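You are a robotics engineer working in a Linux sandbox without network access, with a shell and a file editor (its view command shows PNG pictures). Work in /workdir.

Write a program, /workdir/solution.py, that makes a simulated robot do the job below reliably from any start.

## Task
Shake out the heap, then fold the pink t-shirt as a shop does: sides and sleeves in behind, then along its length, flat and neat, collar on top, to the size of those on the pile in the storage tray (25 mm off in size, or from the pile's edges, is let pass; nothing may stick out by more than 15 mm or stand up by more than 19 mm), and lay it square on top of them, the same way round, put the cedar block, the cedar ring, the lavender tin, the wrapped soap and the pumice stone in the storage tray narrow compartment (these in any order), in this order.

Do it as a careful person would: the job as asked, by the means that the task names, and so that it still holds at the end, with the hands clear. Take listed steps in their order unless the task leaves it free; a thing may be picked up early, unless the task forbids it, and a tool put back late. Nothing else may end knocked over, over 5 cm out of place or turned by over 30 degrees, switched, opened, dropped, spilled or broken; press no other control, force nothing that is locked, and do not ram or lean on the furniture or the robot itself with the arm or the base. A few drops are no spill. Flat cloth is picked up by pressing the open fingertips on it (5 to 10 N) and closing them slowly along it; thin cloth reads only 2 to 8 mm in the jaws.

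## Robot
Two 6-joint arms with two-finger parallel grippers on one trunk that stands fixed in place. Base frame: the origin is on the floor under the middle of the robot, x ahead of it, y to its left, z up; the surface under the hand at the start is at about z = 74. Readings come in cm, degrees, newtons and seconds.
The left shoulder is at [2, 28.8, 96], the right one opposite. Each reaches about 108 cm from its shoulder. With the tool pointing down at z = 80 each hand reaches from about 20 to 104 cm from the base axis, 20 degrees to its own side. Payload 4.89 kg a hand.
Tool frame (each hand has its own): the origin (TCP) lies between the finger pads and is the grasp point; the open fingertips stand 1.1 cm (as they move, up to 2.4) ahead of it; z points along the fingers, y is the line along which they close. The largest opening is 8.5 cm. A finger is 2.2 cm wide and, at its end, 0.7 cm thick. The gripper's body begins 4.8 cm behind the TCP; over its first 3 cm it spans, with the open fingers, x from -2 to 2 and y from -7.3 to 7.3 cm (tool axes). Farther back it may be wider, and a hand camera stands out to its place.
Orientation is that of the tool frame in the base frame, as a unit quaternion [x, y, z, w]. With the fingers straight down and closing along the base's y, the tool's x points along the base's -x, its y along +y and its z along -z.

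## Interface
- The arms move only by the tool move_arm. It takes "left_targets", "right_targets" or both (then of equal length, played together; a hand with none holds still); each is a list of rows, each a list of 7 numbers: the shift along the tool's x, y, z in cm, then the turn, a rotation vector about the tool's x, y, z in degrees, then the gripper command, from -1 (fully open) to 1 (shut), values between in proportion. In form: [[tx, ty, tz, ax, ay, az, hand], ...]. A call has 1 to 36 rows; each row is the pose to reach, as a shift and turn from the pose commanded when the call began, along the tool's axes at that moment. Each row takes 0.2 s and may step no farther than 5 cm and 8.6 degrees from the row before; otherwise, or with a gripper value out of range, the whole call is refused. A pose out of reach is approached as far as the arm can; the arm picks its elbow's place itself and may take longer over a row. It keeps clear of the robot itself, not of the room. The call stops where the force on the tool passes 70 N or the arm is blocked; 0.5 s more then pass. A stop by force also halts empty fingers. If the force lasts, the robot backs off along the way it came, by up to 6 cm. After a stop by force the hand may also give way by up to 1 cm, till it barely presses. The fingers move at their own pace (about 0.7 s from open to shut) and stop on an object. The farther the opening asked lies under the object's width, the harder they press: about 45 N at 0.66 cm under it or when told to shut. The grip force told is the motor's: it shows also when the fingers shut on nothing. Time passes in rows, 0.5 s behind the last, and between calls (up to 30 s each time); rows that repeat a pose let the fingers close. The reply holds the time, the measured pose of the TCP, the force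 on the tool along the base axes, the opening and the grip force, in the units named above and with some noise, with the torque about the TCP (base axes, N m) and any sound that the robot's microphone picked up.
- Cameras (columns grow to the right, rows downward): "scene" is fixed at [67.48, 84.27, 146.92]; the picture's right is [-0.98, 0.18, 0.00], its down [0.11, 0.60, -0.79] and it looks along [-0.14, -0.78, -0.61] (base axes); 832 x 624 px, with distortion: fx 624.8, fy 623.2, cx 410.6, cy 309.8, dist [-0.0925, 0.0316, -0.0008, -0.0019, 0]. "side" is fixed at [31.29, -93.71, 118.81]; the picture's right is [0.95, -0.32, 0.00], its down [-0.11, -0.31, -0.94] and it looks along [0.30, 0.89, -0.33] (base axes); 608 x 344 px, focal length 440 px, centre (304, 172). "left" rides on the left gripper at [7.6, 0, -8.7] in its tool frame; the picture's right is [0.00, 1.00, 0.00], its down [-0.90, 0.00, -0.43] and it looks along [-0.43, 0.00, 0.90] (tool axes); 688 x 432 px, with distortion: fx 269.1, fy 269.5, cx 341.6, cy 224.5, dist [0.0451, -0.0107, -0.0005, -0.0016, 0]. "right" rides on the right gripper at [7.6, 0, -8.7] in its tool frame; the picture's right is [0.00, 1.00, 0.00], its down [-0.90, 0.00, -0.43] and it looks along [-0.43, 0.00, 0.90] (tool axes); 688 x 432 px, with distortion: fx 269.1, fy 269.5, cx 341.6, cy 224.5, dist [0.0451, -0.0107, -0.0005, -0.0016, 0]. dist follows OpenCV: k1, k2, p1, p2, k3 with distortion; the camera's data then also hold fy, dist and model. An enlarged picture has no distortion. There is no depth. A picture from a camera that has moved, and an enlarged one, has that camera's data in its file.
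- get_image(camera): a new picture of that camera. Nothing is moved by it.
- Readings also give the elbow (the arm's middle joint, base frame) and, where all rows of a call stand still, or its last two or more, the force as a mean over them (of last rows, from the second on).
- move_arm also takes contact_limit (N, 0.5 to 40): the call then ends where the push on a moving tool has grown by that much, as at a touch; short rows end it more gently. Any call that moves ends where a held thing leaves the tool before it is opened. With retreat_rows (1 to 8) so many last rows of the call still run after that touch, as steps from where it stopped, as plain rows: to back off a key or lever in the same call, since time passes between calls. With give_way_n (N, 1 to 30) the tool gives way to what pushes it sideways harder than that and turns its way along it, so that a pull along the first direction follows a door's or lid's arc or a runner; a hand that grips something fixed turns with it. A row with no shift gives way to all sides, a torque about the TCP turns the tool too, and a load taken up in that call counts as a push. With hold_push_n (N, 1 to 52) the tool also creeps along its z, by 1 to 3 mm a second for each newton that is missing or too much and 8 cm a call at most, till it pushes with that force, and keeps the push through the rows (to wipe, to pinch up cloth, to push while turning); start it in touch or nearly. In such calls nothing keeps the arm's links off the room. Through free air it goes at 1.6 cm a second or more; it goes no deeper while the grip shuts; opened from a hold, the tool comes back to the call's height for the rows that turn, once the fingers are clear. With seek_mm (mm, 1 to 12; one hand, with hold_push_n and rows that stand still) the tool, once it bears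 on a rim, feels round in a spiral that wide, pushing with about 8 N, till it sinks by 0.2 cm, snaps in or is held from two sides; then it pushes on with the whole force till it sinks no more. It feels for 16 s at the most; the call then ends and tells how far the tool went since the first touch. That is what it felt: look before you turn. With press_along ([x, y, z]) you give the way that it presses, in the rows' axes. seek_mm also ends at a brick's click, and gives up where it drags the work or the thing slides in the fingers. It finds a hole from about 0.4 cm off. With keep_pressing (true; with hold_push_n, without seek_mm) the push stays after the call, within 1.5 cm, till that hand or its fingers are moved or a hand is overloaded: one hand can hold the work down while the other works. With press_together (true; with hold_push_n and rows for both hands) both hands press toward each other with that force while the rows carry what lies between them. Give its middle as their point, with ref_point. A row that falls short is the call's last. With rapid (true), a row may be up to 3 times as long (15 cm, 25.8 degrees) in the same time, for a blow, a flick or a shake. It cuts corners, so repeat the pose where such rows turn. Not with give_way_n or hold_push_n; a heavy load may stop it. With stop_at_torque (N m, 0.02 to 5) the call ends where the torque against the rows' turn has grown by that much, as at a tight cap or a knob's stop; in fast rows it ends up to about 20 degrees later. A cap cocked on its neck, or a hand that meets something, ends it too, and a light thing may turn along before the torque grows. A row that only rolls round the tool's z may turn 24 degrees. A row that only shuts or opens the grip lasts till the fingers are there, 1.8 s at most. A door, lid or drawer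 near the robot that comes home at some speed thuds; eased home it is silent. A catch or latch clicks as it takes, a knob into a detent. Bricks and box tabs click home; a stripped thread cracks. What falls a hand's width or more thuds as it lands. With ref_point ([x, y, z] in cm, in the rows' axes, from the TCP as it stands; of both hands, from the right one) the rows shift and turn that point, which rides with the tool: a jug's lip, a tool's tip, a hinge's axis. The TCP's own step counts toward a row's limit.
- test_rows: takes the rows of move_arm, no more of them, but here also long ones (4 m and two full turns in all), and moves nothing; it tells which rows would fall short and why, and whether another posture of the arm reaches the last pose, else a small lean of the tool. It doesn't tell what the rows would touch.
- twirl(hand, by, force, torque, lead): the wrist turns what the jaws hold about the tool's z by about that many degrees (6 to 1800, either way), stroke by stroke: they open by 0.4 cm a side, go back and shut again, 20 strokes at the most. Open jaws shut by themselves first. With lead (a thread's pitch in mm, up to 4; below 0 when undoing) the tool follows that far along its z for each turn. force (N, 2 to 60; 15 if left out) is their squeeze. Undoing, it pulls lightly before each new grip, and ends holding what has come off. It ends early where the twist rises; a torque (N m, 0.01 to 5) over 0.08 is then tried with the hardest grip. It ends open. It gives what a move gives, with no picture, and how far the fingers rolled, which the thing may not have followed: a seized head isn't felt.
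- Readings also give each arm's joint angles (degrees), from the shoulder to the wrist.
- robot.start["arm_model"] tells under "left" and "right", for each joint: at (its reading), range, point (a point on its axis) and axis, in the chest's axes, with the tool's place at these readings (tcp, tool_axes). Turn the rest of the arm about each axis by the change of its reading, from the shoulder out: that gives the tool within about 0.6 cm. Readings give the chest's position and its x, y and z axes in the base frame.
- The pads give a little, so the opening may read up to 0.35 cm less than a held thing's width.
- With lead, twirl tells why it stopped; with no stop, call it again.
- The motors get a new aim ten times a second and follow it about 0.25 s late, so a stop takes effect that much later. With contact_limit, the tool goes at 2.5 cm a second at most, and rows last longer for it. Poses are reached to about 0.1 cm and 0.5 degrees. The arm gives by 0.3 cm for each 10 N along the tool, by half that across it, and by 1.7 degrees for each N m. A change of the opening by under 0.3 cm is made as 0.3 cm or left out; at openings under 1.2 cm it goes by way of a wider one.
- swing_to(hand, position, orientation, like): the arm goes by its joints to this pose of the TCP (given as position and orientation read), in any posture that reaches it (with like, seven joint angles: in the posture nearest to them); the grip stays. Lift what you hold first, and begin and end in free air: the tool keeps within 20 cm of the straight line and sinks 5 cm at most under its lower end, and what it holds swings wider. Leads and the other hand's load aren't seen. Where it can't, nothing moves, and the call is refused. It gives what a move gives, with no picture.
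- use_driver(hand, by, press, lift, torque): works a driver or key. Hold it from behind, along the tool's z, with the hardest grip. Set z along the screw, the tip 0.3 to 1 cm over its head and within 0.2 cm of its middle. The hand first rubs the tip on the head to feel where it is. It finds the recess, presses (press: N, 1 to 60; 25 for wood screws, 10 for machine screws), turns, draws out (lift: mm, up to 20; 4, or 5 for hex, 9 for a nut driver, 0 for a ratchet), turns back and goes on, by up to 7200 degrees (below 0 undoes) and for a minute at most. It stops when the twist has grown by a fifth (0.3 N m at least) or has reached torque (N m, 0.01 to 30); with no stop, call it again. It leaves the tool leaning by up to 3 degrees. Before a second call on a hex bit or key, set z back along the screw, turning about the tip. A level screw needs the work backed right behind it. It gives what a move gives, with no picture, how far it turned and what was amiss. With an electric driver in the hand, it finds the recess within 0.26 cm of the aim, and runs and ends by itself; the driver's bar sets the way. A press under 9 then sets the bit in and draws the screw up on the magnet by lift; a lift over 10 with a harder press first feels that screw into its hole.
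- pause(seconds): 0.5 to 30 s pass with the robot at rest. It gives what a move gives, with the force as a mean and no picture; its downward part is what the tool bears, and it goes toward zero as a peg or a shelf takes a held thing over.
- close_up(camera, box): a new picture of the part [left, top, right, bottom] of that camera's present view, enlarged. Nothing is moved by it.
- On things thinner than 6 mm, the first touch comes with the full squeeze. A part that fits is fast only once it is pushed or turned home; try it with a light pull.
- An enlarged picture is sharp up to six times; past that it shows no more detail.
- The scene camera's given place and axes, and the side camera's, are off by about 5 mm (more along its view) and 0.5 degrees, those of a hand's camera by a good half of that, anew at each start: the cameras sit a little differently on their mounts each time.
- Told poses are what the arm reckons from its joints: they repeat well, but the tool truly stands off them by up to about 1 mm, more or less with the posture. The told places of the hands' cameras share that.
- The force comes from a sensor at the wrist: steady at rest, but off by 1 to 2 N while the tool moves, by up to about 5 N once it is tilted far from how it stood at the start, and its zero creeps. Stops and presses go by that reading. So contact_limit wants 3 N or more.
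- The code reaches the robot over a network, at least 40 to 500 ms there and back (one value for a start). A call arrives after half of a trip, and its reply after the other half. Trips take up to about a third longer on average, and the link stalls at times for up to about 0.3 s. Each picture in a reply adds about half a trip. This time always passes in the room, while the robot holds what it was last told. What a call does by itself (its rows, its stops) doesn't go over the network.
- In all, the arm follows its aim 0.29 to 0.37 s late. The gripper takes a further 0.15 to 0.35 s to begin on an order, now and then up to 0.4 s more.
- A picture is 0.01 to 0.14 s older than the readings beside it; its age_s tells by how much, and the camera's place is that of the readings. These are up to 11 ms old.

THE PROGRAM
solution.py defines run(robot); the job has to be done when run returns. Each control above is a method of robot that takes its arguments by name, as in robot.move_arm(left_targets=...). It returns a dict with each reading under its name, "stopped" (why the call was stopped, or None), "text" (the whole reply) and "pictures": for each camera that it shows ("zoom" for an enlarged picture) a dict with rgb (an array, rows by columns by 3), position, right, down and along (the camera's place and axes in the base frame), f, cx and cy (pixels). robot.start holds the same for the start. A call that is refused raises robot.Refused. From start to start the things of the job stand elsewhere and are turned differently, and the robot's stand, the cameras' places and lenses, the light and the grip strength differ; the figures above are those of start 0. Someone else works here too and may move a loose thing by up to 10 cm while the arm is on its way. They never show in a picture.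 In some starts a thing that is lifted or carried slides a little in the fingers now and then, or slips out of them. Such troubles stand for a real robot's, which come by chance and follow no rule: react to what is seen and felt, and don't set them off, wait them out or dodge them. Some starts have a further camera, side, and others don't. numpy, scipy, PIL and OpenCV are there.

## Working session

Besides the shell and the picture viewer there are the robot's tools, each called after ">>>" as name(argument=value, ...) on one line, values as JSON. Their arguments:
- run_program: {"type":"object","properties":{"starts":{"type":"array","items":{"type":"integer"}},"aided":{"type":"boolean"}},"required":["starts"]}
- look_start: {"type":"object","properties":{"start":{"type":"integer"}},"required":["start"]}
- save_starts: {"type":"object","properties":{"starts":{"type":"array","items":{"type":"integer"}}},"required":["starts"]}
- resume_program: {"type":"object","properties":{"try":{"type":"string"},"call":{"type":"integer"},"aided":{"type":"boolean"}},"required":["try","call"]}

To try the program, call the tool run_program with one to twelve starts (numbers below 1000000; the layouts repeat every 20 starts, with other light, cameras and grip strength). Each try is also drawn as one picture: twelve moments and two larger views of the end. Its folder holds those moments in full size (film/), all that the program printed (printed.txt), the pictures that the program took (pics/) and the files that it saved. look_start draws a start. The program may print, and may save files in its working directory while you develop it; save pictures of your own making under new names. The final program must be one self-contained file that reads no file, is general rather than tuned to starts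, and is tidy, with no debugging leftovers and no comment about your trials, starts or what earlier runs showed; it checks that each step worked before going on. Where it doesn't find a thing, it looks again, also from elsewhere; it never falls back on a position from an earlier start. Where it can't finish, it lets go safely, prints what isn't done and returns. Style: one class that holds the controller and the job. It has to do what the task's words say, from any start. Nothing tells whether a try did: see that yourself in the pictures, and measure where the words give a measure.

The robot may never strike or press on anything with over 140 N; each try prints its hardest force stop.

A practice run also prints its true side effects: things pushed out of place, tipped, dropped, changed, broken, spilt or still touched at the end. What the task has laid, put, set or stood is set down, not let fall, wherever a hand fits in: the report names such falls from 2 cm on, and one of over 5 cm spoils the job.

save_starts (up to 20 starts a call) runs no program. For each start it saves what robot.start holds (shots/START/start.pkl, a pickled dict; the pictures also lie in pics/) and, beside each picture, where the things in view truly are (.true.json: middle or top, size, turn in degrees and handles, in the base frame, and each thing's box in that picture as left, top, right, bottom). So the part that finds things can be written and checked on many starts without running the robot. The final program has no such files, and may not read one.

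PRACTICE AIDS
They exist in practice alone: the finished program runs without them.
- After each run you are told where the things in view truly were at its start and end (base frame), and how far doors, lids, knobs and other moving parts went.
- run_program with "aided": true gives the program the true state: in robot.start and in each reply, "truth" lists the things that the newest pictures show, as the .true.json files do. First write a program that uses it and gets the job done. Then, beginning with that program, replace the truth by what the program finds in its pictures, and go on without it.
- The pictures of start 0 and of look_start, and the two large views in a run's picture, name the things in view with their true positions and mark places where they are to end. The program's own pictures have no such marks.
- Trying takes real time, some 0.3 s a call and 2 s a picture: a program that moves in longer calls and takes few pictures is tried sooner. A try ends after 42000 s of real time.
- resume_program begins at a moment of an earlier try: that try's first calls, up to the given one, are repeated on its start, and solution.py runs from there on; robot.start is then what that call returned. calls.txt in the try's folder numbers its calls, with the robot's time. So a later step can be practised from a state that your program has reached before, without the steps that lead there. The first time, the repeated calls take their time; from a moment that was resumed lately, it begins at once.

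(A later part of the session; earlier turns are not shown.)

```bash
cd /workdir; sed -n 400,800p dev/main.py
```

```text
    def survey(self):
        """Find the table's edges, the pile with its tray, and the tub."""
        points, pictures = self.grid((5, 125), (-100, 85), 0.5), []
        for left, right, x in ((52, -42, 55), (32, -56, 55), (60, -28, 62)):
            self.travel(left=self.pose("left", (x, left), TABLE + 56), right=self.pose("right", (x, right), TABLE + 56))
            pictures += [self.photo(hand) for hand in SIDE]
            if len(pictures) > 2 and self.read_survey(pictures, points):
                self.find_tray()
                return
        raise RuntimeError("the table and the pile in its tray are not found")

    def read_survey(self, pictures, points):
        tops = self.patches(self.coloured(self.tones(pictures, points, TABLE), "wood"), smooth=5, close=1)
        if not tops:
            return False
        top = points[tops[0]]
        self.near, self.far = np.percentile(top[top[:, 1] > 0, 0], [0.3, 99.7])
        self.left_edge = np.percentile(top[:, 1], 99.9)
        over_table = (points[..., 0] > self.near) & (points[..., 0] < self.far) & (points[..., 1] < self.left_edge)
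        for patch in self.patches(self.coloured(self.tones(pictures, points, PILE_TOP), "pink") & over_table):
            place, size = self.box_around(points[patch])
            if 800 < size.prod() < 1500 and patch.sum() * 0.25 > 0.83 * size.prod():
                self.pile = place
                break
        else:
            return False
        beside_tray = over_table & (points[..., 1] > self.pile[1] + 38)
        pale = self.patches(self.coloured(self.tones(pictures, points, TUB_RIM), "pale") & beside_tray, smooth=15)
        if pale and pale[0].sum() * 0.25 > 0.5 * np.prod(TUB_SIZE):
            self.tub = np.array([*points[pale[0]].mean(0), 90.0])
        return True

    def top_shirt(self, picture, points, z):
        """The mask of the uppermost shirt in the tray, without the pink shadows round it."""
        tones = self.tones([picture], points, z)
        inner = self.within(self.pile, (20, 16), points) & self.coloured(tones, "pink")
        if not inner.any():
            return None
        red, _, light = np.median(tones[inner], 0)
        same = (tones[..., 2] > light - 0.6) & self.coloured(tones, "pinkish")
        same &= (tones[..., 0] > 0.65 * red) | ((tones[..., 2] > light) & (tones[..., 0] > 0.35 * red))
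        return next((patch for patch in self.patches(same) if patch[inner].mean() > 0.8), None)

    def find_tray(self):
        """Measure the pile and the tray from above."""
        for height in (56, 62, 50):
            self.travel(right=self.camera_over("right", self.pile[:2] + [0, 2], height, back=9.5))
            picture = self.photo("right")
            points = self.grid(self.pile[0] + np.array([-36, 36]), self.pile[1] + np.array([-32, 40]), 0.2)
            top = self.top_shirt(picture, points, PILE_TOP - 1)
            if top is None:
                continue
            self.pile, self.pile_size = self.measure_fold(self.pile, points[top])
            tones = self.tones([picture], points, TRAY_RIM)
            guess = np.array([*self.to_world(self.pile, (0, 4.3)), self.pile[2]])
            not_wood = self.coloured(tones, "pale") | self.within(guess, TRAY_SIZE, points, -3.5)
            rim = self.outline(self.corners(TRAY_SIZE))
            tray, misses = self.fit(self.patches(not_wood, smooth=1)[0], points, rim, guess, 4, 4)
            if np.mean(np.abs(misses) < 0.8) > 0.5 and abs(picture["position"][:2] - self.pile[:2]).max() < 6:
                self.tray = tray
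                return
        raise RuntimeError("the storage tray is not found")

    def find_tub(self):
        for height in (50, 58, 44):
            self.travel(left=self.camera_over("left", (min(self.tub[0] - 6, 70.0), self.tub[1]), height, 0.0, back=5))
            if self.read_tub(self.photo("left")):
                return
        raise RuntimeError("the clothes tub is not found")

    def read_tub(self, picture):
        """Fit the outline that the tub's rim and foot make together, where it stands out against the table."""
        eye = picture["position"]
        shrink = (eye[2] - TUB_RIM) / (eye[2] - TABLE)

        def on_table(spots, margin):
            x, y = np.moveaxis(eye[:2] + (spots - eye[:2]) / shrink, -1, 0)
            seen = self.project(picture, spots, TUB_RIM)[2]
            return seen & (x < self.far - margin) & (y < self.left_edge - margin) & (y > self.tray_edge + 2 + margin)

        points = self.grid(self.tub[0] + np.array([-34, 34]), self.tub[1] + np.array([-34, 34]))
        pale = self.coloured(self.tones([picture], points, TUB_RIM), "pale") & on_table(points, -1.0)
        for patch in self.patches(pale, smooth=15)[:1]:
            fits = []
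            for yaw in range(0, 180, 30):
                tub = np.array([*points[patch].mean(0), yaw])
                for shift, turn in ((6, 16), (1.5, 4)):
                    rim = self.to_world(tub, self.corners(TUB_SIZE))
                    both = self.to_local(tub, np.vstack([rim, eye[:2] + (rim - eye[:2]) * shrink]))
                    hull = cv2.convexHull(both.astype("f4"))[:, 0]
                    marks = self.outline([*hull, hull[0]])
                    marks = marks[on_table(self.to_world(tub, marks[:, :2]), 0.5)]
                    if len(marks) == 0:
                        return False
                    tub, misses = self.fit(patch, points, marks, tub, shift, turn)
                fits.append((np.sum(np.abs(misses) < 0.7) - np.sum(np.abs(misses) > 0.7), *tub))
            self.tub = np.array(max(fits)[1:])
            return max(fits)[0] > 25
        return False

    def move_tub(self, goal):
        """Carry the tub to a place by the middle of a long side of its rim, just clear of the table."""
        rim = (TUB_SIZE[0] / 2 - 0.2, 0.0)
        for _ in range(4):
            self.find_tub()
            if np.linalg.norm(self.tub[:2] - goal[:2]) < 2.0 and abs(self.wrap(self.tub[2] - goal[2], 180)) < 6:
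                return
            start = np.array([*self.tub[:2], self.wrap(self.tub[2], 180, 125)])
            end = np.array([*goal[:2], self.wrap(goal[2], 180, 125)])
            inner, outer = sorted((start, end), key=lambda place: place[0])
            round_heap = np.array([max(inner[0], outer[0] - 8), inner[1], outer[2]])

            def at(place, z):
                return self.pose("left", self.to_world(place, rim), z, place[2] - 90, level=True)

            grasp = TUB_RIM - 5.0
            self.move({"left": at(start, TUB_RIM + 6), "open": {"left": 5.0}, "pace": SWIFT}, {"left": at(start, TUB_RIM + 1)})
            try:
                self.move({"left": at(start, grasp)}, contact_limit=12)
                self.move({"open": {"left": SHUT}})
                self.holding.add("left")
                self.move({"left": at(start, grasp + 2.5), "pace": 1.0},
                          *({"left": at(place, grasp + 2.5), "pace": 2.5} for place in (round_heap, end)),
                          {"left": at(end, grasp + 0.1), "pace": 0.6})
                self.tub = end
            except RuntimeError as trouble:
                print("moving the tub:", trouble)
            self.holding.clear()
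            self.move({"open": {"left": 5.0}}, {"left": self.raised("left", 14), "pace": 3.0}, may_stop=True)
        raise RuntimeError("the clothes tub could not be moved")

    def clear_tub(self):
        """Stand the tub along the far edge of the table, out of the way of the shirt and its sleeves."""
        if self.tub is not None:
            self.find_tub()
            self.tub_home = self.tub.copy()
            self.move_tub(np.array([self.far - TUB_SIZE[0] / 2 - 0.5, self.middle - 14, 180.0]))

    # ---------------------------------------------------------------- handling cloth

    def cloth_in(self, pictures, z=TABLE + 0.4):
        """The shirt's mask over the free table, and the grid that it lies on."""
        points = self.grid((self.near - 8, self.far), (self.tray_edge - 14, self.left_edge + 8))
        tones = self.tones(pictures, points, z)
        free = (points[..., 0] > self.near + 0.5) & (points[..., 1] < self.left_edge - 0.5)
        free &= ~self.within(self.tray, TRAY_SIZE, points, 2.0)
        if self.tub is not None:
            free &= ~self.within(self.tub, TUB_SIZE, points, 7.0)
        pink = self.coloured(tones, "pink") & ~self.within(self.pile, self.pile_size, points, 4.0)
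        for patch in self.patches(pink | (self.coloured(tones, "pinkish") & free), smooth=5):
            if pink[patch].mean() > 0.3 and patch.sum() > 500:
                return patch, points
        return None, points

    def view_cloth(self):
        """Look down on the free table with both hands; gives the shirt's mask, its grid and the pictures."""
        for x, height in ((self.near + 30, 54), (self.near + 22, 60), (self.near + 40, 50)):
            self.travel(**{hand: self.camera_over(hand, (x, self.middle + 27 * SIDE[hand]), height) for hand in SIDE})
            pictures = {hand: self.photo(hand) for hand in SIDE}
            mask, points = self.cloth_in(pictures.values())
            if mask is not None:
                return mask, points, pictures
        raise RuntimeError("the shirt is not found on the table")

    def inset(self, mask, points, spot, margin=2.2):
        """The point nearest to spot that lies well on the cloth, with room for a hand."""
        good = cv2.distanceTransform(mask.astype("u1"), cv2.DIST_L2, 5) * 0.25 > margin
        good &= (points[..., 0] > self.near + 3) & (points[..., 1] < self.left_edge - 2)
        good &= ~self.within(self.tray, TRAY_SIZE, points, 4.0)
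        if self.tub is not None:
            good &= ~self.within(self.tub, TUB_SIZE, points, 6.5)
        if not good.any():
            raise RuntimeError("there is no room to pinch the shirt")
        return points[good][np.linalg.norm(points[good] - spot, axis=1).argmin()]

    def touch(self, hand, xy, yaw, z=TABLE):
        return self.pose(hand, xy, z, yaw, level=True)

    def pinch(self, poses, opening, thickness=0.1, shut=None):
        """Press the open fingertips on the cloth and shut them along it, until each hand has this much of it.

        With shut, the hands go on to those poses while the fingers close."""
        def above(height, where=poses):
            return {hand: self.pose(hand, where[hand][:2], where[hand][2] + height, where[hand][3], where[hand][4:],
                                    level=True) for hand in hands}

        def gape(width):
            return {"open": dict.fromkeys(hands, width)}

        hands = list(poses)
        self.move({**above(11), **gape(opening), "pace": SWIFT}, above(2.5),
                  {**above(0.5 - self.drawn_in(opening)), "pace": 1.0})
        for wider in (max(opening, 7.0), 8.0, None):
            self.move({"rows": 3}, {**above(0.6, shut or poses), **gape(1.2 + thickness), "rows": 10}, hold_push_n=9)
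            self.move(gape(SHUT))
            self.holding |= {hand for hand in hands if self.width(hand) >= 0.1}
            hands = [hand for hand in hands if self.width(hand) < thickness]
            if not hands or not wider:
                break
            self.holding -= set(hands)
            self.move({**gape(3.0), **above(1.0, shut or poses)}, {**above(3.5, shut or poses), **gape(wider)},
                      above(3.0), {**above(0.5 - self.drawn_in(wider)), "pace": 1.0})
        if not self.holding.issuperset(hands):
            raise RuntimeError("the fingers did not catch the cloth")

    def pinch_line(self, hem, shoulder):
        """Pinch both layers at a spot on the hem and one on a shoulder, across the line between them."""
        turn = self.bearing(shoulder - hem) - 90
        self.pinch({hand: self.touch(hand, spot, INWARD[hand] + turn)
                    for hand, spot in (("left", shoulder), ("right", hem))}, 6.0, 0.28)

    def pinch_edge(self, at, opening, thickness):
        """Hold the cloth down with one finger of each hand, and sweep its edge up against that with the other.

        at(depth, lean) gives the poses so far inside the edge, leaning inward. Gives how deep the grip is."""
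        tilt = np.degrees(thickness / opening)
        self.pinch(at(opening / 2 - 0.7, 0.8 * tilt), opening, thickness, at(opening - 1.2, 2 * tilt))
        return opening - 0.7

    def release(self, hands, opening=4.0):
        """Open the fingers and draw them back off the cloth."""
        self.holding -= set(hands)
        back = {hand: self.shifted(self.now(hand), -5 * self.axes(self.now(hand))[:, 2]) for hand in hands}
        legs = [{hand: self.pose(hand, pose[:2], max(pose[2], least), pose[3], pose[4:] * (1, lean))
                 for hand, pose in back.items()} for least, lean in ((TABLE, 0.6), (TABLE + 18, 0.0))]
        self.move({"open": dict.fromkeys(hands, opening)}, {**legs[0], "pace": 2.5}, legs[1])

    def let_go(self):
        """After a trouble: set down what is still held, over the free table, and lift the hands."""
        held = [hand for hand in SIDE if self.opening[hand] == SHUT and self.width(hand) >= 0.1]
        self.holding.clear()
        legs = [{"open": {hand: max(self.opening[hand], 4.0) for hand in SIDE if hand not in held}},
                {hand: self.raised(hand, max(0.0, TABLE + 25 - self.now(hand)[2])) for hand in SIDE}]
        for height in (60, 10) if held else ():
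            spots = {hand: (self.near + 28, self.middle + 16 * SIDE[hand] * (len(held) - 1)) for hand in held}
            legs.append({hand: self.pose(hand, spots[hand], TABLE + height) if hand in held else self.rest(hand)
                         for hand in SIDE})
        self.move(*legs, may_stop=True)
        if held:
            self.release(held, OPEN)

    def shake(self, poses):
        """Legs that shake what hangs from these poses."""
        low = {hand: self.shifted(pose, (0, 0, -9)) for hand, pose in poses.items()}
        return [{**pose, "pace": 10.0} for pose in (low, poses, low, poses)] + [{"rows": 2}]

    @staticmethod
    def tip_of(cloth, remoteness):
        """The spot to pinch just inside the most remote tip of the cloth, and the way that this tip points."""
        tip = cloth[remoteness > remoteness.max() - 0.4].mean(0)
        way = tip - cloth[np.linalg.norm(cloth - tip, axis=1) < 7].mean(0)
        way /= max(np.linalg.norm(way), 1e-6)
        return tip - 2.5 * way, way

    # ---------------------------------------------------------------- shaking out

    def grab_heap(self, centre):
        """Take the top fold of the heap; gives the hand that has it."""
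        hand = "right" if centre[1] < 28 else "left"
        pictures = []
        for side in (-4.5, 4.5):
            self.travel(**{hand: self.camera_over(hand, centre + [side, 3 * SIDE[hand]], 48, back=9.5),
                           OTHER[hand]: self.rest(OTHER[hand])})
            pictures.append(self.photo(hand))
        top, height = self.heap_top(pictures, centre)
        if height < TABLE + 5.5:
            self.pinch({hand: self.touch(hand, top, INWARD[hand], max(TABLE, height - 1.5))}, 6.0)
            return hand
        self.move({hand: self.pose(hand, top, height + 4), "open": {hand: 5.0}, "pace": SWIFT},
                  {hand: self.pose(hand, top, height - 4.5), "pace": 3.0}, {"open": {hand: SHUT}})
        self.holding.add(hand)
        return hand

    def grab_tip(self, mask, points):
        """Take the tip that lies farthest from the long axis of a spread shirt; gives the hand that has it."""
        cloth = points[mask]
        across = np.linalg.eigh(np.cov(cloth.T))[1][:, 0]
        spot, way = self.tip_of(cloth, np.abs((cloth - cloth.mean(0)) @ across))
        hand = "left" if spot[1] > self.middle - 10 else "right"
        self.travel(**{OTHER[hand]: self.rest(OTHER[hand])})
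        self.pinch_tip(hand, self.inset(mask, points, spot, 1.2), way)
        return hand

    def pinch_tip(self, hand, spot, way):
        yaw = INWARD[hand] + np.clip(self.wrap(self.bearing(way) - INWARD[hand], 180), -65, 65)
        self.pinch({hand: self.touch(hand, spot, yaw)}, 6.0)

    def heap_top(self, pictures, centre):
        points = self.grid(centre[0] + np.array([-14, 14]), centre[1] + np.array([-14, 14]))
        heights, scores = self.relief(pictures, points, np.arange(TABLE, TABLE + 20, 0.5), 6)
        sure = (scores > 0.6) & ~self.within(self.pile, self.pile_size, points, 2.0)
        cloth = np.all([self.coloured(self.tones([picture], points, heights), "pinkish") for picture in pictures], 0)
        if self.tub is not None:
            cloth &= ~self.within(self.tub, TUB_SIZE, points, 2.0)
        heights = cv2.medianBlur((4 * (heights - TABLE) * (sure & cloth)).astype("u1"), 15) / 4
        merit = cv2.GaussianBlur(heights + 3.0 * cloth, (0, 0), 8)
        best = np.unravel_index(merit.argmax(), merit.shape)
        if not cloth[best]:
            raise RuntimeError("the top of the heap is not found")
        return points[best], TABLE + heights[best]

    def take_lowest(self, hand, bunched=False):
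        """Let the shirt hang from a hand, drag its lowest tip out on the table, and pinch that with the other.

        Bunched, as it comes out of the heap, it hangs shorter and is shaken first."""
        other = OTHER[hand]
        if hand == "left":
            start, way = np.array([max(self.near + 22, 44), self.tray_edge + 9]), self.heading(90)
        else:
            start = np.array([max(self.near + 9, 32), min(self.middle + 6, 26)])
            way = self.heading(self.bearing([self.near + 50, self.tray_edge - 8] - start))
        if other in self.holding:
            self.holding.remove(other)
            back = self.now(other)[:2] + 0.25 * (self.now(hand) - self.now(other))[:2]
            self.move({hand: self.raised(hand, 10), other: self.pose(other, back, TABLE + 28), "pace": 6.0},
                      {hand: self.raised(hand, 20), "open": {other: OPEN}, "rows": 3})
        for top, low, length in [(64, 15, 52)] if bunched else [(78, 44, 63), (72, 24, 60)]:
            high, end = {hand: self.pose(hand, start, TABLE + top)}, start + length * way
            self.move({hand: self.raised(hand, 18), other: self.rest(other), "pace": SWIFT}, {**high, "pace": 7.0},
                      *(self.shake(high) if bunched else [{"rows": 3}]))
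            self.move({hand: self.pose(hand, start + 0.45 * length * way, TABLE + low + 7), "pace": 6.0},
                      {hand: self.pose(hand, end, TABLE + low), "pace": 5.0,
                       other: self.camera_over(other, end - 44 * way, 48, self.bearing(way))}, {})
            mask, points = self.cloth_in([self.photo(other)])
            cloth = points[mask] if mask is not None else np.empty((0, 2))
            cloth = cloth[(end - cloth) @ way > 16]
            if len(cloth) > 400:
                spot, way = self.tip_of(cloth, np.linalg.norm(cloth - end, axis=1))
                self.pinch_tip(other, self.inset(mask, points, spot, 1.2), way)
                return other
        raise RuntimeError("the shirt did not trail out on the table")

    def apart(self, x, span, height, lean=0.0, y=None, yaws=INWARD):
        """Poses this far apart along y, by default such that the shirt just clears the tray."""
        y = max(self.middle - 1, self.tray_edge + 35.5) if y is None else y
        return {hand: self.pose(hand, (x, y + span / 2 * SIDE[hand]), TABLE + height, yaws[hand], (lean, 0.0))
                for hand in SIDE}

    def stretch(self, most):
        """Draw the hands apart until the cloth between them is taut; gives how far apart to carry it."""
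        self.move({**{hand: self.shifted(self.now(hand), (0, most / 2 * SIDE[hand], 0)) for hand in SIDE},
                   "pace": 0.5}, contact_limit=3.5, may_stop=True)
        return self.now("left")[1] - self.now("right")[1] - 1.0

    def lay_diagonal(self):
        """Hold the shirt out between a hem corner and the opposite sleeve, and lay it down away from the robot."""
        start, end = max(self.near - 1, 21), self.near + 48
        self.move({hand: self.raised(hand, 8) for hand in SIDE}, {**self.apart(start + 12, 60, 52), "pace": 6.0})
        span = min(self.stretch(16), self.left_edge - self.tray_edge - 7)

        def at(x, height):
            return self.apart(x, span, height, y=self.middle + 1)

        self.move(at(start + 12, 58), *self.shake(at(start + 12, 58)), at(start, 48), at(start + 3, 40),
                  at(end - 6, 6), {**at(end, 1.5), "pace": 3.0})
        self.release(SIDE)

    def shake_by_shoulders(self, place, mask, points):
        """Shake the shirt by its shoulders and lay its lower part down; then the right hand takes the far hem corner."""
        half, slant, most_yaw = 16.5, 25.0, {"left": 105.0, "right": 155.0}
        spots = {hand: self.to_world(place, (self.shoulder_line(half) - 2.0, -half * SIDE[hand])) for hand in SIDE}
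        start = np.array([*(spots["left"] + spots["right"]) / 2, self.wrap(place[2] - 90, 360, 90)])
        end = np.array([self.near + 26.0, self.tray_edge + 10.0, slant])
        splay = np.interp(start[2], (60, 90), (13, 0))  # keeps the arms off each other

        def grip(hand):
            yaw = min(start[2] - 10 * SIDE[hand], most_yaw[hand])
            return self.pose(hand, self.inset(mask, points, spots[hand], 1.5), TABLE, yaw,
                             -splay * SIDE[hand] * self.heading(yaw), level=True)

        def at(centre, height, ahead=0.0):
            centre = centre + [*ahead * self.heading(slant + 77), 0]
            return {hand: self.pose(hand, self.to_world(centre, ((half + 0.3) * SIDE[hand], 0)), TABLE + height,
                                    min(centre[2], most_yaw[hand])) for hand in SIDE}

        self.pinch({hand: grip(hand) for hand in SIDE}, 5.2)
        self.move({**{hand: self.raised(hand, 16) for hand in SIDE}, "pace": 5.0},
                  *({**at(start + (end - start) * part, 16 + 60 * np.sqrt(part)), "pace": SWIFT}
                    for part in np.linspace(0.1, 1, 10)), *self.shake(at(end, 76)), {"rows": 2})
        self.move(at(end, 63, 3), at(end, 52, 15), at(end, 37, 31), {"rows": 1})
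        self.holding.remove("right")
        corner = self.to_world(end, (HEM_CORNER[1], 3))
        clear = self.shifted(self.now("right"), (0, -10, 12))
        self.move({"open": {"right": OPEN}}, {"right": clear, "left": at(end, 30, 38)["left"]},
                  {"right": self.camera_over("right", corner - [4, 8], 48), "pace": SWIFT}, {})
        mask, points = self.cloth_in([self.photo("right")])
        if mask is None:
            raise RuntimeError("the hem is not found")
        spot, _ = self.tip_of(points[mask], points[mask] @ self.heading(slant - 45))
        if np.linalg.norm(spot - corner) > 18:
            raise RuntimeError("the hem did not hang free")
        spot = self.inset(mask, points, spot + self.heading(slant + 135))
        self.pinch({"right": self.touch("right", spot, slant + 90)}, 6.0, 0.28)

    def lay_flat(self, left_yaw=INWARD["left"]):
        """Let the shirt hang from one side, held at hem and shoulder, and lay it down toward the robot."""
        end, span = max(self.near + 5, 26), 56.0

        def at(x, height):
            return self.apart(end + x, span, height, yaws={**INWARD, "left": left_yaw})
```

```bash
cd /workdir; sed -n 800,1170p dev/main.py
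```

```text
            return self.apart(end + x, span, height, yaws={**INWARD, "left": left_yaw})

        self.move({**{hand: self.raised(hand, 20) for hand in SIDE}, "pace": 6.0}, {**at(48, 68), "pace": 6.0},
                  *self.shake(at(48, 68)))
        span = self.stretch(8)
        self.move(at(57, 64), {"rows": 2}, at(52, 47), at(29, 26), at(6, 6), {**at(0, 1.5), "pace": 3.0})
        self.release(SIDE)

    @staticmethod
    def shoulder_line(across):
        return np.interp(across, (COLLAR[-1][1], SHOULDER[1]), (COLLAR[-1][0], SHOULDER[0]))

    def collar_to(self, across):
        """The outline from the nape to this far out on a shoulder, and the same leading in on the other side."""
        half = COLLAR + [(self.shoulder_line(across), across)]
        return half, [(along, -out) for along, out in half[:0:-1]]

    def fit_part(self, mask, points, line, side, anchor, guess, shift, turn):
        """Fit a part of the shirt's outline, mirrored where side is -1, whose point anchor lies near guess.

        Gives the place of the shirt as this part tells it (the middle of its hem), and the mean miss."""
        line = (np.array(line) - anchor) * (1, side)
        place, misses = self.fit(mask, points, self.outline(line[::side]), np.array(guess), shift, turn)
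        place[:2] = self.to_world(place, np.multiply(anchor, (-1, -side)))
        return place, np.minimum(np.abs(misses), 3).mean()

    def fit_collar(self, mask, points, nape, yaw):
        half, other_half = self.collar_to(12.0)
        return self.fit_part(mask, points, other_half + half, 1, NAPE, (*nape, yaw), 7.5, 16)

    def match_diagonal(self, mask, points):
        """If the shirt lies folded on its diagonal with both shoulders free: its place as they tell it."""
        cloth, line = points[mask], self.collar_to(18.0)[1] + COLLAR + SLEEVE
        fits = [self.fit_part(mask, points, line, side, SHOULDER,
                              (np.percentile(cloth[:, 0], 1), cloth[:, 1].mean(), 135.0 * side), 18, 28)
                for side in (1, -1)]
        place, miss = min(fits, key=lambda fit: fit[1])
        if miss > 0.68 or mask.sum() / 16 < 1600:
            return None
        return self.fit_collar(mask, points, self.to_world(place, NAPE), place[2])[0]

    def match_flat(self, mask, points):
        """If the shirt lies spread with its hem toward the tray: its place as the collar tells it, and its hem's offset."""
        cloth, line = points[mask], self.collar_to(13.0)[1] + COLLAR + SLEEVE + SIDE_AND_HEM
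        top = cloth[cloth[:, 1] > cloth[:, 1].max() - 3].mean(0)
        place, miss = self.fit_part(mask, points, line, -1, NAPE, (*top, 90.0), 9, 16)
        if miss > 1.0 or mask.sum() / 16 < 2400:
            return None
        local = self.to_local(place, cloth)
        along = local[np.abs(local[:, 1] + 13.0) < 0.5, 0]
        place[:2] = self.to_world(place, (along.max() - self.shoulder_line(13.0), 0))
        return place, self.shoulder_line(13.0) - np.ptp(along)

    def far_line(self, mask, points, place, hem, across):
        """The spots on the hem and on the shoulder at this distance from the centre line, on the far side."""
        spots = self.to_world(place, [(hem + 2.6, -across), (self.shoulder_line(across) - 2.6, -across)])
        return [self.inset(mask, points, spot) for spot in spots]

    def neckline(self, place, picture):
        """How plainly both edges of the deep front neckband show, on the far side."""
        rings = self.grid((-1.2, 3.5), (-1.0, 5.4), 0.1)
        arcs = (rings[..., :1] + (7.7, 6.5)) * np.moveaxis(self.heading(180 + 10 * rings[..., 1]), 0, -1)
        scores = []
        for centre in self.grid((64.9, 68.2), (-1.6, 1.7), 0.4).reshape(-1, 2):
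            light = self.tones([picture], self.to_world(place, arcs + centre), TABLE + 0.4)[..., 2]
            sectors = cv2.resize(np.nan_to_num(light), (4, len(light)), interpolation=cv2.INTER_AREA)
            dips = (sectors[:-14] + sectors[14:]) / 2 - sectors[7:-7]
            scores.append(np.sort([*dips[3:8].max(0), *dips[25:31].max(0)])[1])
        return max(scores)

    def shake_out(self):
        """Bring the shirt to lie flat and face up, its hem toward the tray; gives the ends of its far fold line."""
        while self.readings["clock"] < PATIENCE:
            mask, points, pictures = self.view_cloth()
            if flat := self.match_flat(mask, points):
                if self.neckline(flat[0], pictures["left"]) > 0.036:
                    return self.far_line(mask, points, *flat, (self.size[1] + LOOP) / 2)
                self.pinch_line(*self.far_line(mask, points, *flat, 20.5))
                self.lay_flat()
            elif (place := self.match_diagonal(mask, points)) is not None:
                self.shake_by_shoulders(place, mask, points)
                self.lay_flat(left_yaw=0.0)
            else:
                if mask.sum() / 16 < 800:
                    hand = self.take_lowest(self.grab_heap(points[mask].mean(0)), bunched=True)
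                else:
                    hand = self.grab_tip(mask, points)
                self.take_lowest(self.take_lowest(hand))
                self.lay_diagonal()
        raise RuntimeError("the shirt does not come to lie flat")

    # ---------------------------------------------------------------- folding

    def fold_first_side(self, hem, shoulder):
        """Let the shirt hang from its far fold line, and lay it down toward the robot: face down, the flap on top."""
        end, slack = self.near + 9.5, np.linalg.norm(hem - shoulder)

        def at(x, height, lean=0.0, span=slack + 3.2):
            return self.apart(end + x, span, height, lean)

        self.pinch_line(hem, shoulder)
        self.move({**{hand: self.raised(hand, 22) for hand in SIDE}, "pace": 6.0}, {**at(46, 56, 0, slack), "pace": 6.0},
                  {**at(50, 53), "pace": 2.5}, {"rows": 2})
        self.move({**at(45, 47), "pace": 3.0}, at(38, 35), at(8, 7.5, 20), {**at(3, 3, 20), "pace": 2.0},
                  {**at(0, 1.2, 20), "pace": GENTLE}, at(0, 1.2, 20, slack))
        self.release(SIDE, 3.0)

    def fold_second_side(self, place, mask, points):
        """Carry the far hem corner and the far sleeve over onto the back, to leave a strip as wide as the pile."""
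        stations, edges = self.long_edges(place, points[mask])
        slope, offset = np.polyfit(stations, edges[1], 1)
        if np.abs(edges[1] - offset - slope * stations).max() > 2:
            raise RuntimeError("the first side did not fold in cleanly")
        fold = np.array([*self.to_world(place, (0, offset - self.size[1])), place[2] + np.degrees(slope)])
        out, local = self.heading(fold[2] - 90), self.to_local(fold, points[mask])
        hem = local[np.abs(local[:, 1] + 3) < 1, 0].min()
        corner = local[np.abs(local[:, 0] - hem - 2.6) < 0.5, 1].min()
        tip = self.to_world(fold, (hem + SLEEVE[2][0], self.size[1] / 2 - SLEEVE[2][1]))
        by_sleeve, miss = self.fit_part(mask, points, SLEEVE, -1, SLEEVE[2], (*tip, fold[2]), 6, 16)
        if miss > 1.0 or not 4 < -corner < 15:
            raise RuntimeError("the second side does not lie flat")
        rims = {"left": self.to_world(by_sleeve, (52.0, -33.8)), "right": self.to_world(fold, (hem + 2.4, corner))}
        yaws = {hand: INWARD[hand] + self.bearing(out) for hand in SIDE}
        depth = self.pinch_edge(lambda inside, lean: {
            hand: self.pose(hand, rims[hand] - out * inside, TABLE + 0.1, yaws[hand], -out * lean, level=True)
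            for hand in SIDE}, 4.6, 0.28)

        def at(part, rise, lean, pull=0.7):
            """Poses at this part of each hand's own way from the fold line, and this part of it in height."""
            poses = {}
            for hand, rim in rims.items():
                flap = (rim - fold[:2]) @ out - depth
                spot = rim - out * (depth + flap * (1 - part) + LOOP * min(part, 0)) + (0, pull * SIDE[hand])
                poses[hand] = self.pose(hand, spot, TABLE + 1.5 + flap * rise, yaws[hand], out * lean)
            return poses

        self.move({**at(0.7, 0.4, 0), "pace": 2.5}, {**at(0.0, 0.7, 15), "pace": 2.5},
                  {**at(-0.7, 0.3, 30), "pace": 2.5}, {**at(-1.0, 0.0, 35), "pace": GENTLE}, at(-1.0, 0.0, 35, 0.0))
        self.release(SIDE, 3.0)

    def abreast(self, place, along, half, z, lean=0.0, level=False):
        """Poses side by side, this far along from a place, with the jaws along it and the fingers leaning that way."""
        centre, across = self.to_world(place, (along, 0)), self.heading(place[2] - 90)
        x, y = centre + across * half
        aside = np.clip(0.9 * (-y - 20) + 1.5 * (38 - x) + 0.25 * max(lean * across[1] * -1, 0), 0, 28)
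        apart = {"left": (-aside - 12 * across[0], -aside / 3), "right": (0, 0)}  # keeps the arms off each other
        return {hand: self.pose(hand, centre + across * half * SIDE[hand], z, place[2] - 90,
                                lean * self.heading(place[2]) + apart[hand], level) for hand in SIDE}

    def end_of(self, place, cloth, end):
        """The place of the middle of a folded shirt's hem (end -1) or shoulder line (1), and half a grip's span."""
        local = self.to_local(place, cloth) * (end, 1)
        across = local[np.abs(local[:, 0].max() - 9 - local[:, 0]) < 1.5, 1]
        middle, half = (across.min() + across.max()) / 2, np.ptp(across) / 2 - 3.2
        edge = local[np.abs(np.abs(local[:, 1] - middle) - half) < 0.5, 0].max()
        return np.array([*self.to_world(place, (end * edge, middle)), place[2]]), half

    def measure_folded(self, guess, length):
        """Look at the folded shirt; gives its place, its size, its mask and its grid."""
        mask, points, _ = self.view_cloth()
        place, size = self.measure_fold(guess, points[mask])
        _, edges = self.long_edges(place, points[mask])
        if np.abs(edges[1] - edges[-1] - self.size[1]).max() > 6 or abs(size[0] - length) > 6:
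            raise RuntimeError("the shirt did not fold to the pile's size")
        return place, size, mask, points

    def fold_hem(self, strip, size, mask, points):
        """Draw the strip to where both hands reach its collar end, and carry its hem over onto the shoulders."""
        hem, half = self.end_of(strip, points[mask], -1)
        top, _ = self.end_of(strip, points[mask], 1)
        top[:2] = self.to_world(top, (size[0] / 2 - self.to_local(strip, top)[0], 0))
        nape = self.to_world(top, (NAPE[0] - COLLAR[2][0], 0))
        before = self.to_world(self.fit_collar(mask, points, nape, strip[2])[0], NAPE)
        depth = self.pinch_edge(lambda inside, lean: self.abreast(hem, inside, half, TABLE + 0.2, lean, True), 5.0, 0.45)
        flap = size[0] - self.size[0] - depth
        drag = max(top[1] - max(self.near + 9.0, self.tray_edge + self.size[0] + 3.5), 0.0)
        crease = np.array([*self.to_world(hem, (depth + flap - drag, 0)), strip[2]])
        half += 0.4
        self.move({**self.abreast(crease, drag - flap + 2.5, half, TABLE + 9), "pace": 2.5},
                  {**self.abreast(crease, 2.5 - flap, half, TABLE + 9), "pace": 3.0},
                  {**self.abreast(crease, -0.6 * flap, half, TABLE + 0.7 * flap), "pace": 3.0},
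                  {**self.abreast(crease, -0.1 * flap, half, TABLE + 0.85 * flap), "pace": 3.0},
                  {**self.abreast(crease, 0.35 * flap, half, TABLE + 0.65 * flap), "pace": 3.0}, {"rows": 2})
        mask, points = self.cloth_in([self.photo("right")])
        after = before - drag * self.heading(strip[2])
        if mask is not None:
            collar, miss = self.fit_collar(mask, points, after, strip[2])
            after = self.to_world(collar, NAPE) if miss < 0.45 else after
        top[:2] += after - before
        end = flap - self.size[0] - 1.5 * LOOP
        lean = np.interp(top[1] - self.near, (9, 14), (-25, -15))
        self.move({**self.abreast(top, end - 7, half, TABLE + 8, lean + 5), "pace": 3.0},
                  {**self.abreast(top, end - 2, half, TABLE + 3.5, lean), "pace": 2.0},
                  {**self.abreast(top, end, half, TABLE + 2.0, lean), "pace": GENTLE})
        self.release(SIDE, 3.0)

    def lay_on_pile(self, bundle, size, mask, points):
        """Pick the folded shirt up by its shoulders and hem, and lay it on the pile face up, its fold first."""
        edge, half = self.end_of(bundle, points[mask], 1)
        self.travel(**self.abreast(edge, -5, half, TABLE + 18))
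        depth = self.pinch_edge(lambda inside, lean: self.abreast(edge, -inside, half, TABLE + 0.4, -lean, True), 8.0, 0.8)
        hang = self.to_local(bundle, edge)[0] - depth + size[0] / 2
        start = np.array([*self.to_world(edge, (-depth - 0.8 * hang, 0)), edge[2]])
        end = np.array([*self.to_world(self.pile, (-size[0] / 2, 0)), self.wrap(self.pile[2] + 180, 360, edge[2])])
        high, half = PILE_TOP + hang + 4, half + 0.3
        legs = [{**self.abreast(start, 0.6 * hang, half, TABLE + 0.4 * hang), "pace": 2.5},
                {**self.abreast(start, 0, half, high), "pace": 3.5}]
        for part in np.sin(np.linspace(0, np.pi / 2, 19)[1:]) ** 2:
            legs.append({**self.abreast(start + (end - start) * part, 0, half, high), "pace": 2 * SWIFT})
        self.move(*legs, {"rows": 3})
        legs = [{**self.abreast(end, 0, half, PILE_TOP + hang + 1), "pace": 2.0}]
        for part in np.linspace(0, 1, 15)[1:]:
            z = PILE_TOP + hang + 1 - (hang - 1) * part
            legs.append(self.abreast(end, -hang * part, half, z, 25 * part))
        self.move(*legs)
        self.let_down(end, size[0], half)

    def let_down(self, end, length, half):
        self.release(SIDE, 4.0)
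        self.smooth_collar(end, length, half)

    def smooth_collar(self, end, length, half, height=1.6, lean=-30):
        """Stroke along both shoulders with shut fingers, to roll out what the grip has curled back."""
        self.move({**self.abreast(end, 15 - length, half, PILE_TOP + 8, lean), "open": dict.fromkeys(SIDE, SHUT)},
                  {**self.abreast(end, 14 - length, half, PILE_TOP + height, lean), "pace": 2.0},
                  {**self.abreast(end, -length - 1, half, PILE_TOP + height, lean), "pace": GENTLE},
                  self.abreast(end, -length - 1, half, PILE_TOP + 12, lean))

    def leave_pile(self):
        self.move({"left": self.pose("left", (48, self.middle - 20), TABLE + 25, self.now("left")[3]), "pace": SWIFT},
                  {"left": self.rest("left"), "pace": SWIFT})

    def fold(self, hem, shoulder):
        """Fold the flat shirt, sides first; gives its place, its size, its mask and its grid."""
        place = np.array([self.near + 21, self.middle, 90.0])
        self.fold_first_side(hem, shoulder)
        self.fold_second_side(place, *self.view_cloth()[:2])
        self.fold_hem(*self.measure_folded(place, COLLAR[2][0] + 1))
        return self.measure_folded(place, self.size[0])

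    def do_shirt(self):
        while self.readings["clock"] < PATIENCE:
            try:
                folded = self.fold(*self.shake_out())
                self.find_tray()
                self.lay_on_pile(*folded)
                self.leave_pile()
                return True
            except RuntimeError as trouble:
                print("folding the shirt:", trouble)
                self.let_go()
        return False

    # ---------------------------------------------------------------- the small things

    @property
    def compartment(self):
        return np.array([*self.to_world(self.tray, (0, COMPARTMENT_OFFSET)), self.tray[2]])

    def spot_thing(self, name, picture, centre, reach):
        """The place of a thing within reach of centre, its yaw along its length, and the level that it stands on."""
        look, length, width, height = THINGS[name]
        cell = 0.12
        points = self.grid(centre[0] + np.array([-reach, reach]), centre[1] + np.array([-reach, reach]), cell)
        tones = self.tones([picture], points, BOARD_TOP + height)
        likeness = self.likeness(tones, look) * (points[..., 0] > self.near + 1) * (points[..., 0] < self.far)
        window = self.grid((-40, 41), (-40, 41), 1) * cell

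        def match(yaw):
            local = np.abs(self.to_local(np.array([0, 0, yaw]), window))
            beyond = (local - (length / 2, width / 2)).max(-1)
            if length == width:
                beyond = np.linalg.norm(local, axis=-1) - length / 2
            top = np.clip(0.5 - beyond / cell, 0, 1) * (beyond > -RING_WALL if "ring" in name else 1)
            rest = np.clip(0.5 - (beyond - 0.8) / cell, 0, 1) - top
            scores = cv2.filter2D(likeness, -1, top / top.sum() - rest / rest.sum(), borderType=cv2.BORDER_CONSTANT)
            return scores.max(), *points[np.unravel_index(scores.argmax(), scores.shape)], yaw

        best = match(0.0)
        if length != width:
            best = max(map(match, max(map(match, range(0, 180, 12)))[3] + np.arange(-7.5, 8, 1.5)))
        if best[0] < 0.55:
            return None
        place = np.array(best[1:])
        around = self.within(place, (length, width), points, 1.5) & ~self.within(place, (length, width), points, 0.5)
        return place, BOARD_TOP if self.coloured(tones, "slate")[around].mean() > 0.3 else TABLE

    def look_at_thing(self, name, centre, height):
        self.travel(right=self.camera_over("right", centre, height, back=9.5))
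        return self.spot_thing(name, self.photo("right"), centre, height - 15)

    def find_thing(self, name):
        """Search for a thing from above, then look at it closely."""
        beyond = self.to_world(self.tray, (TRAY_SIZE[0] / 2 + 10, 0))
        for centre in (beyond + [0, 4], beyond + [0, 22], beyond - [0, 16], self.compartment[:2], self.tray[:2]):
            seen = self.look_at_thing(name, centre, 38)
            seen = seen and self.look_at_thing(name, seen[0][:2], 24)
            if seen:
                return seen
        raise RuntimeError(f"the {name} is not found")

    def stowed(self, place):
        return self.within(self.compartment, COMPARTMENT_SIZE, place[:2], -1.2)

    def carry_thing(self, name, place, foot, slot, by_sides):
        """Take a thing by its ends or its sides, and set it down lengthwise in the compartment."""
        _, length, width, _ = THINGS[name]
        span, lengthwise = width if by_sides else length, self.compartment[2] + (0 if by_sides else 90)
        yaw = lengthwise if length == width else self.wrap(place[2] + (0 if by_sides else 90), 180, 45)
        depth = 0.5 - self.drawn_in(span)

        def at(xy, height, angle=lengthwise):
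            return {"right": self.pose("right", xy, height + depth, angle, level=True)}

        self.move({**at(place, foot + 5, yaw), "open": {"right": span + 1.8}, "pace": SWIFT}, {})
        self.move({**at(place, foot, yaw), "pace": 0.5}, contact_limit=8)
        self.move({"open": {"right": span - 0.45}}, {"rows": 2})
        if self.width("right") < span - 0.41 or self.readings["right_grip_force"] < 5:
            raise RuntimeError("the fingers did not get hold of it")
        clear = TRAY_RIM + 1.8
        entry = self.to_world(self.compartment, (COMPARTMENT_SIZE[0] / 2 + 7, 0))
        goal = self.to_world(self.compartment, (slot, 0))
        self.move({**at(place, clear, yaw), "pace": GENTLE}, {**at(entry, clear), "pace": 3.5},
                  {**at(goal, clear), "pace": 3.5}, {})
        if self.readings["right_grip_force"] < 5:
            raise RuntimeError("it has slipped out of the fingers")
        self.move({**at(goal, TRAY_FLOOR + 1.0), "pace": 0.5}, {**at(goal, TRAY_FLOOR - 0.1), "pace": 0.15},
                  contact_limit=5, may_stop=True)
        self.move({"open": {"right": span + 0.7}}, {**at(goal, clear + 3), "pace": GENTLE})

    def stow(self, name, slot, by_sides=False):
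        """One try at putting a thing in its slot; tells whether it is then seen in the compartment."""
        try:
            place, foot = self.find_thing(name)
            if self.stowed(place):
                return True
            self.carry_thing(name, place, foot, slot, by_sides)
            seen = self.look_at_thing(name, self.to_world(self.compartment, (slot, 0)), 26)
            return bool(seen) and self.stowed(seen[0])
        except RuntimeError as trouble:
            print(f"putting the {name} away:", trouble)
            self.move({"open": {"right": min(self.opening["right"] + 1.0, OPEN)}},
                      {"right": self.raised("right", 8), "pace": GENTLE}, may_stop=True)
            return False

    def do_things(self):
        """Give each thing a slot of its own in the compartment; gives the things that are not in it."""
        self.find_tray()
        lengths = np.array([thing[1] for thing in THINGS.values()])
        gap = (COMPARTMENT_SIZE[0] - lengths.sum()) / (len(THINGS) + 1)
        slots = dict(zip(THINGS, np.cumsum(lengths + gap) - lengths / 2 - COMPARTMENT_SIZE[0] / 2))
        missing = list(THINGS)
        for by_sides in (False, False, True, False, True):
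            missing = [name for name in missing if not self.stow(name, slots[name], by_sides)]
        return missing

    # ---------------------------------------------------------------- the job

    def run(self):
        self.survey()
        self.clear_tub()
        self.do_shirt()
        self.do_things()
        self.travel(right=self.rest("right"))
        if self.tub_home is not None:
            self.move_tub(self.tub_home)
        self.travel(left=self.rest("left"))


def run(robot):
    ShirtJob(robot).run()
```

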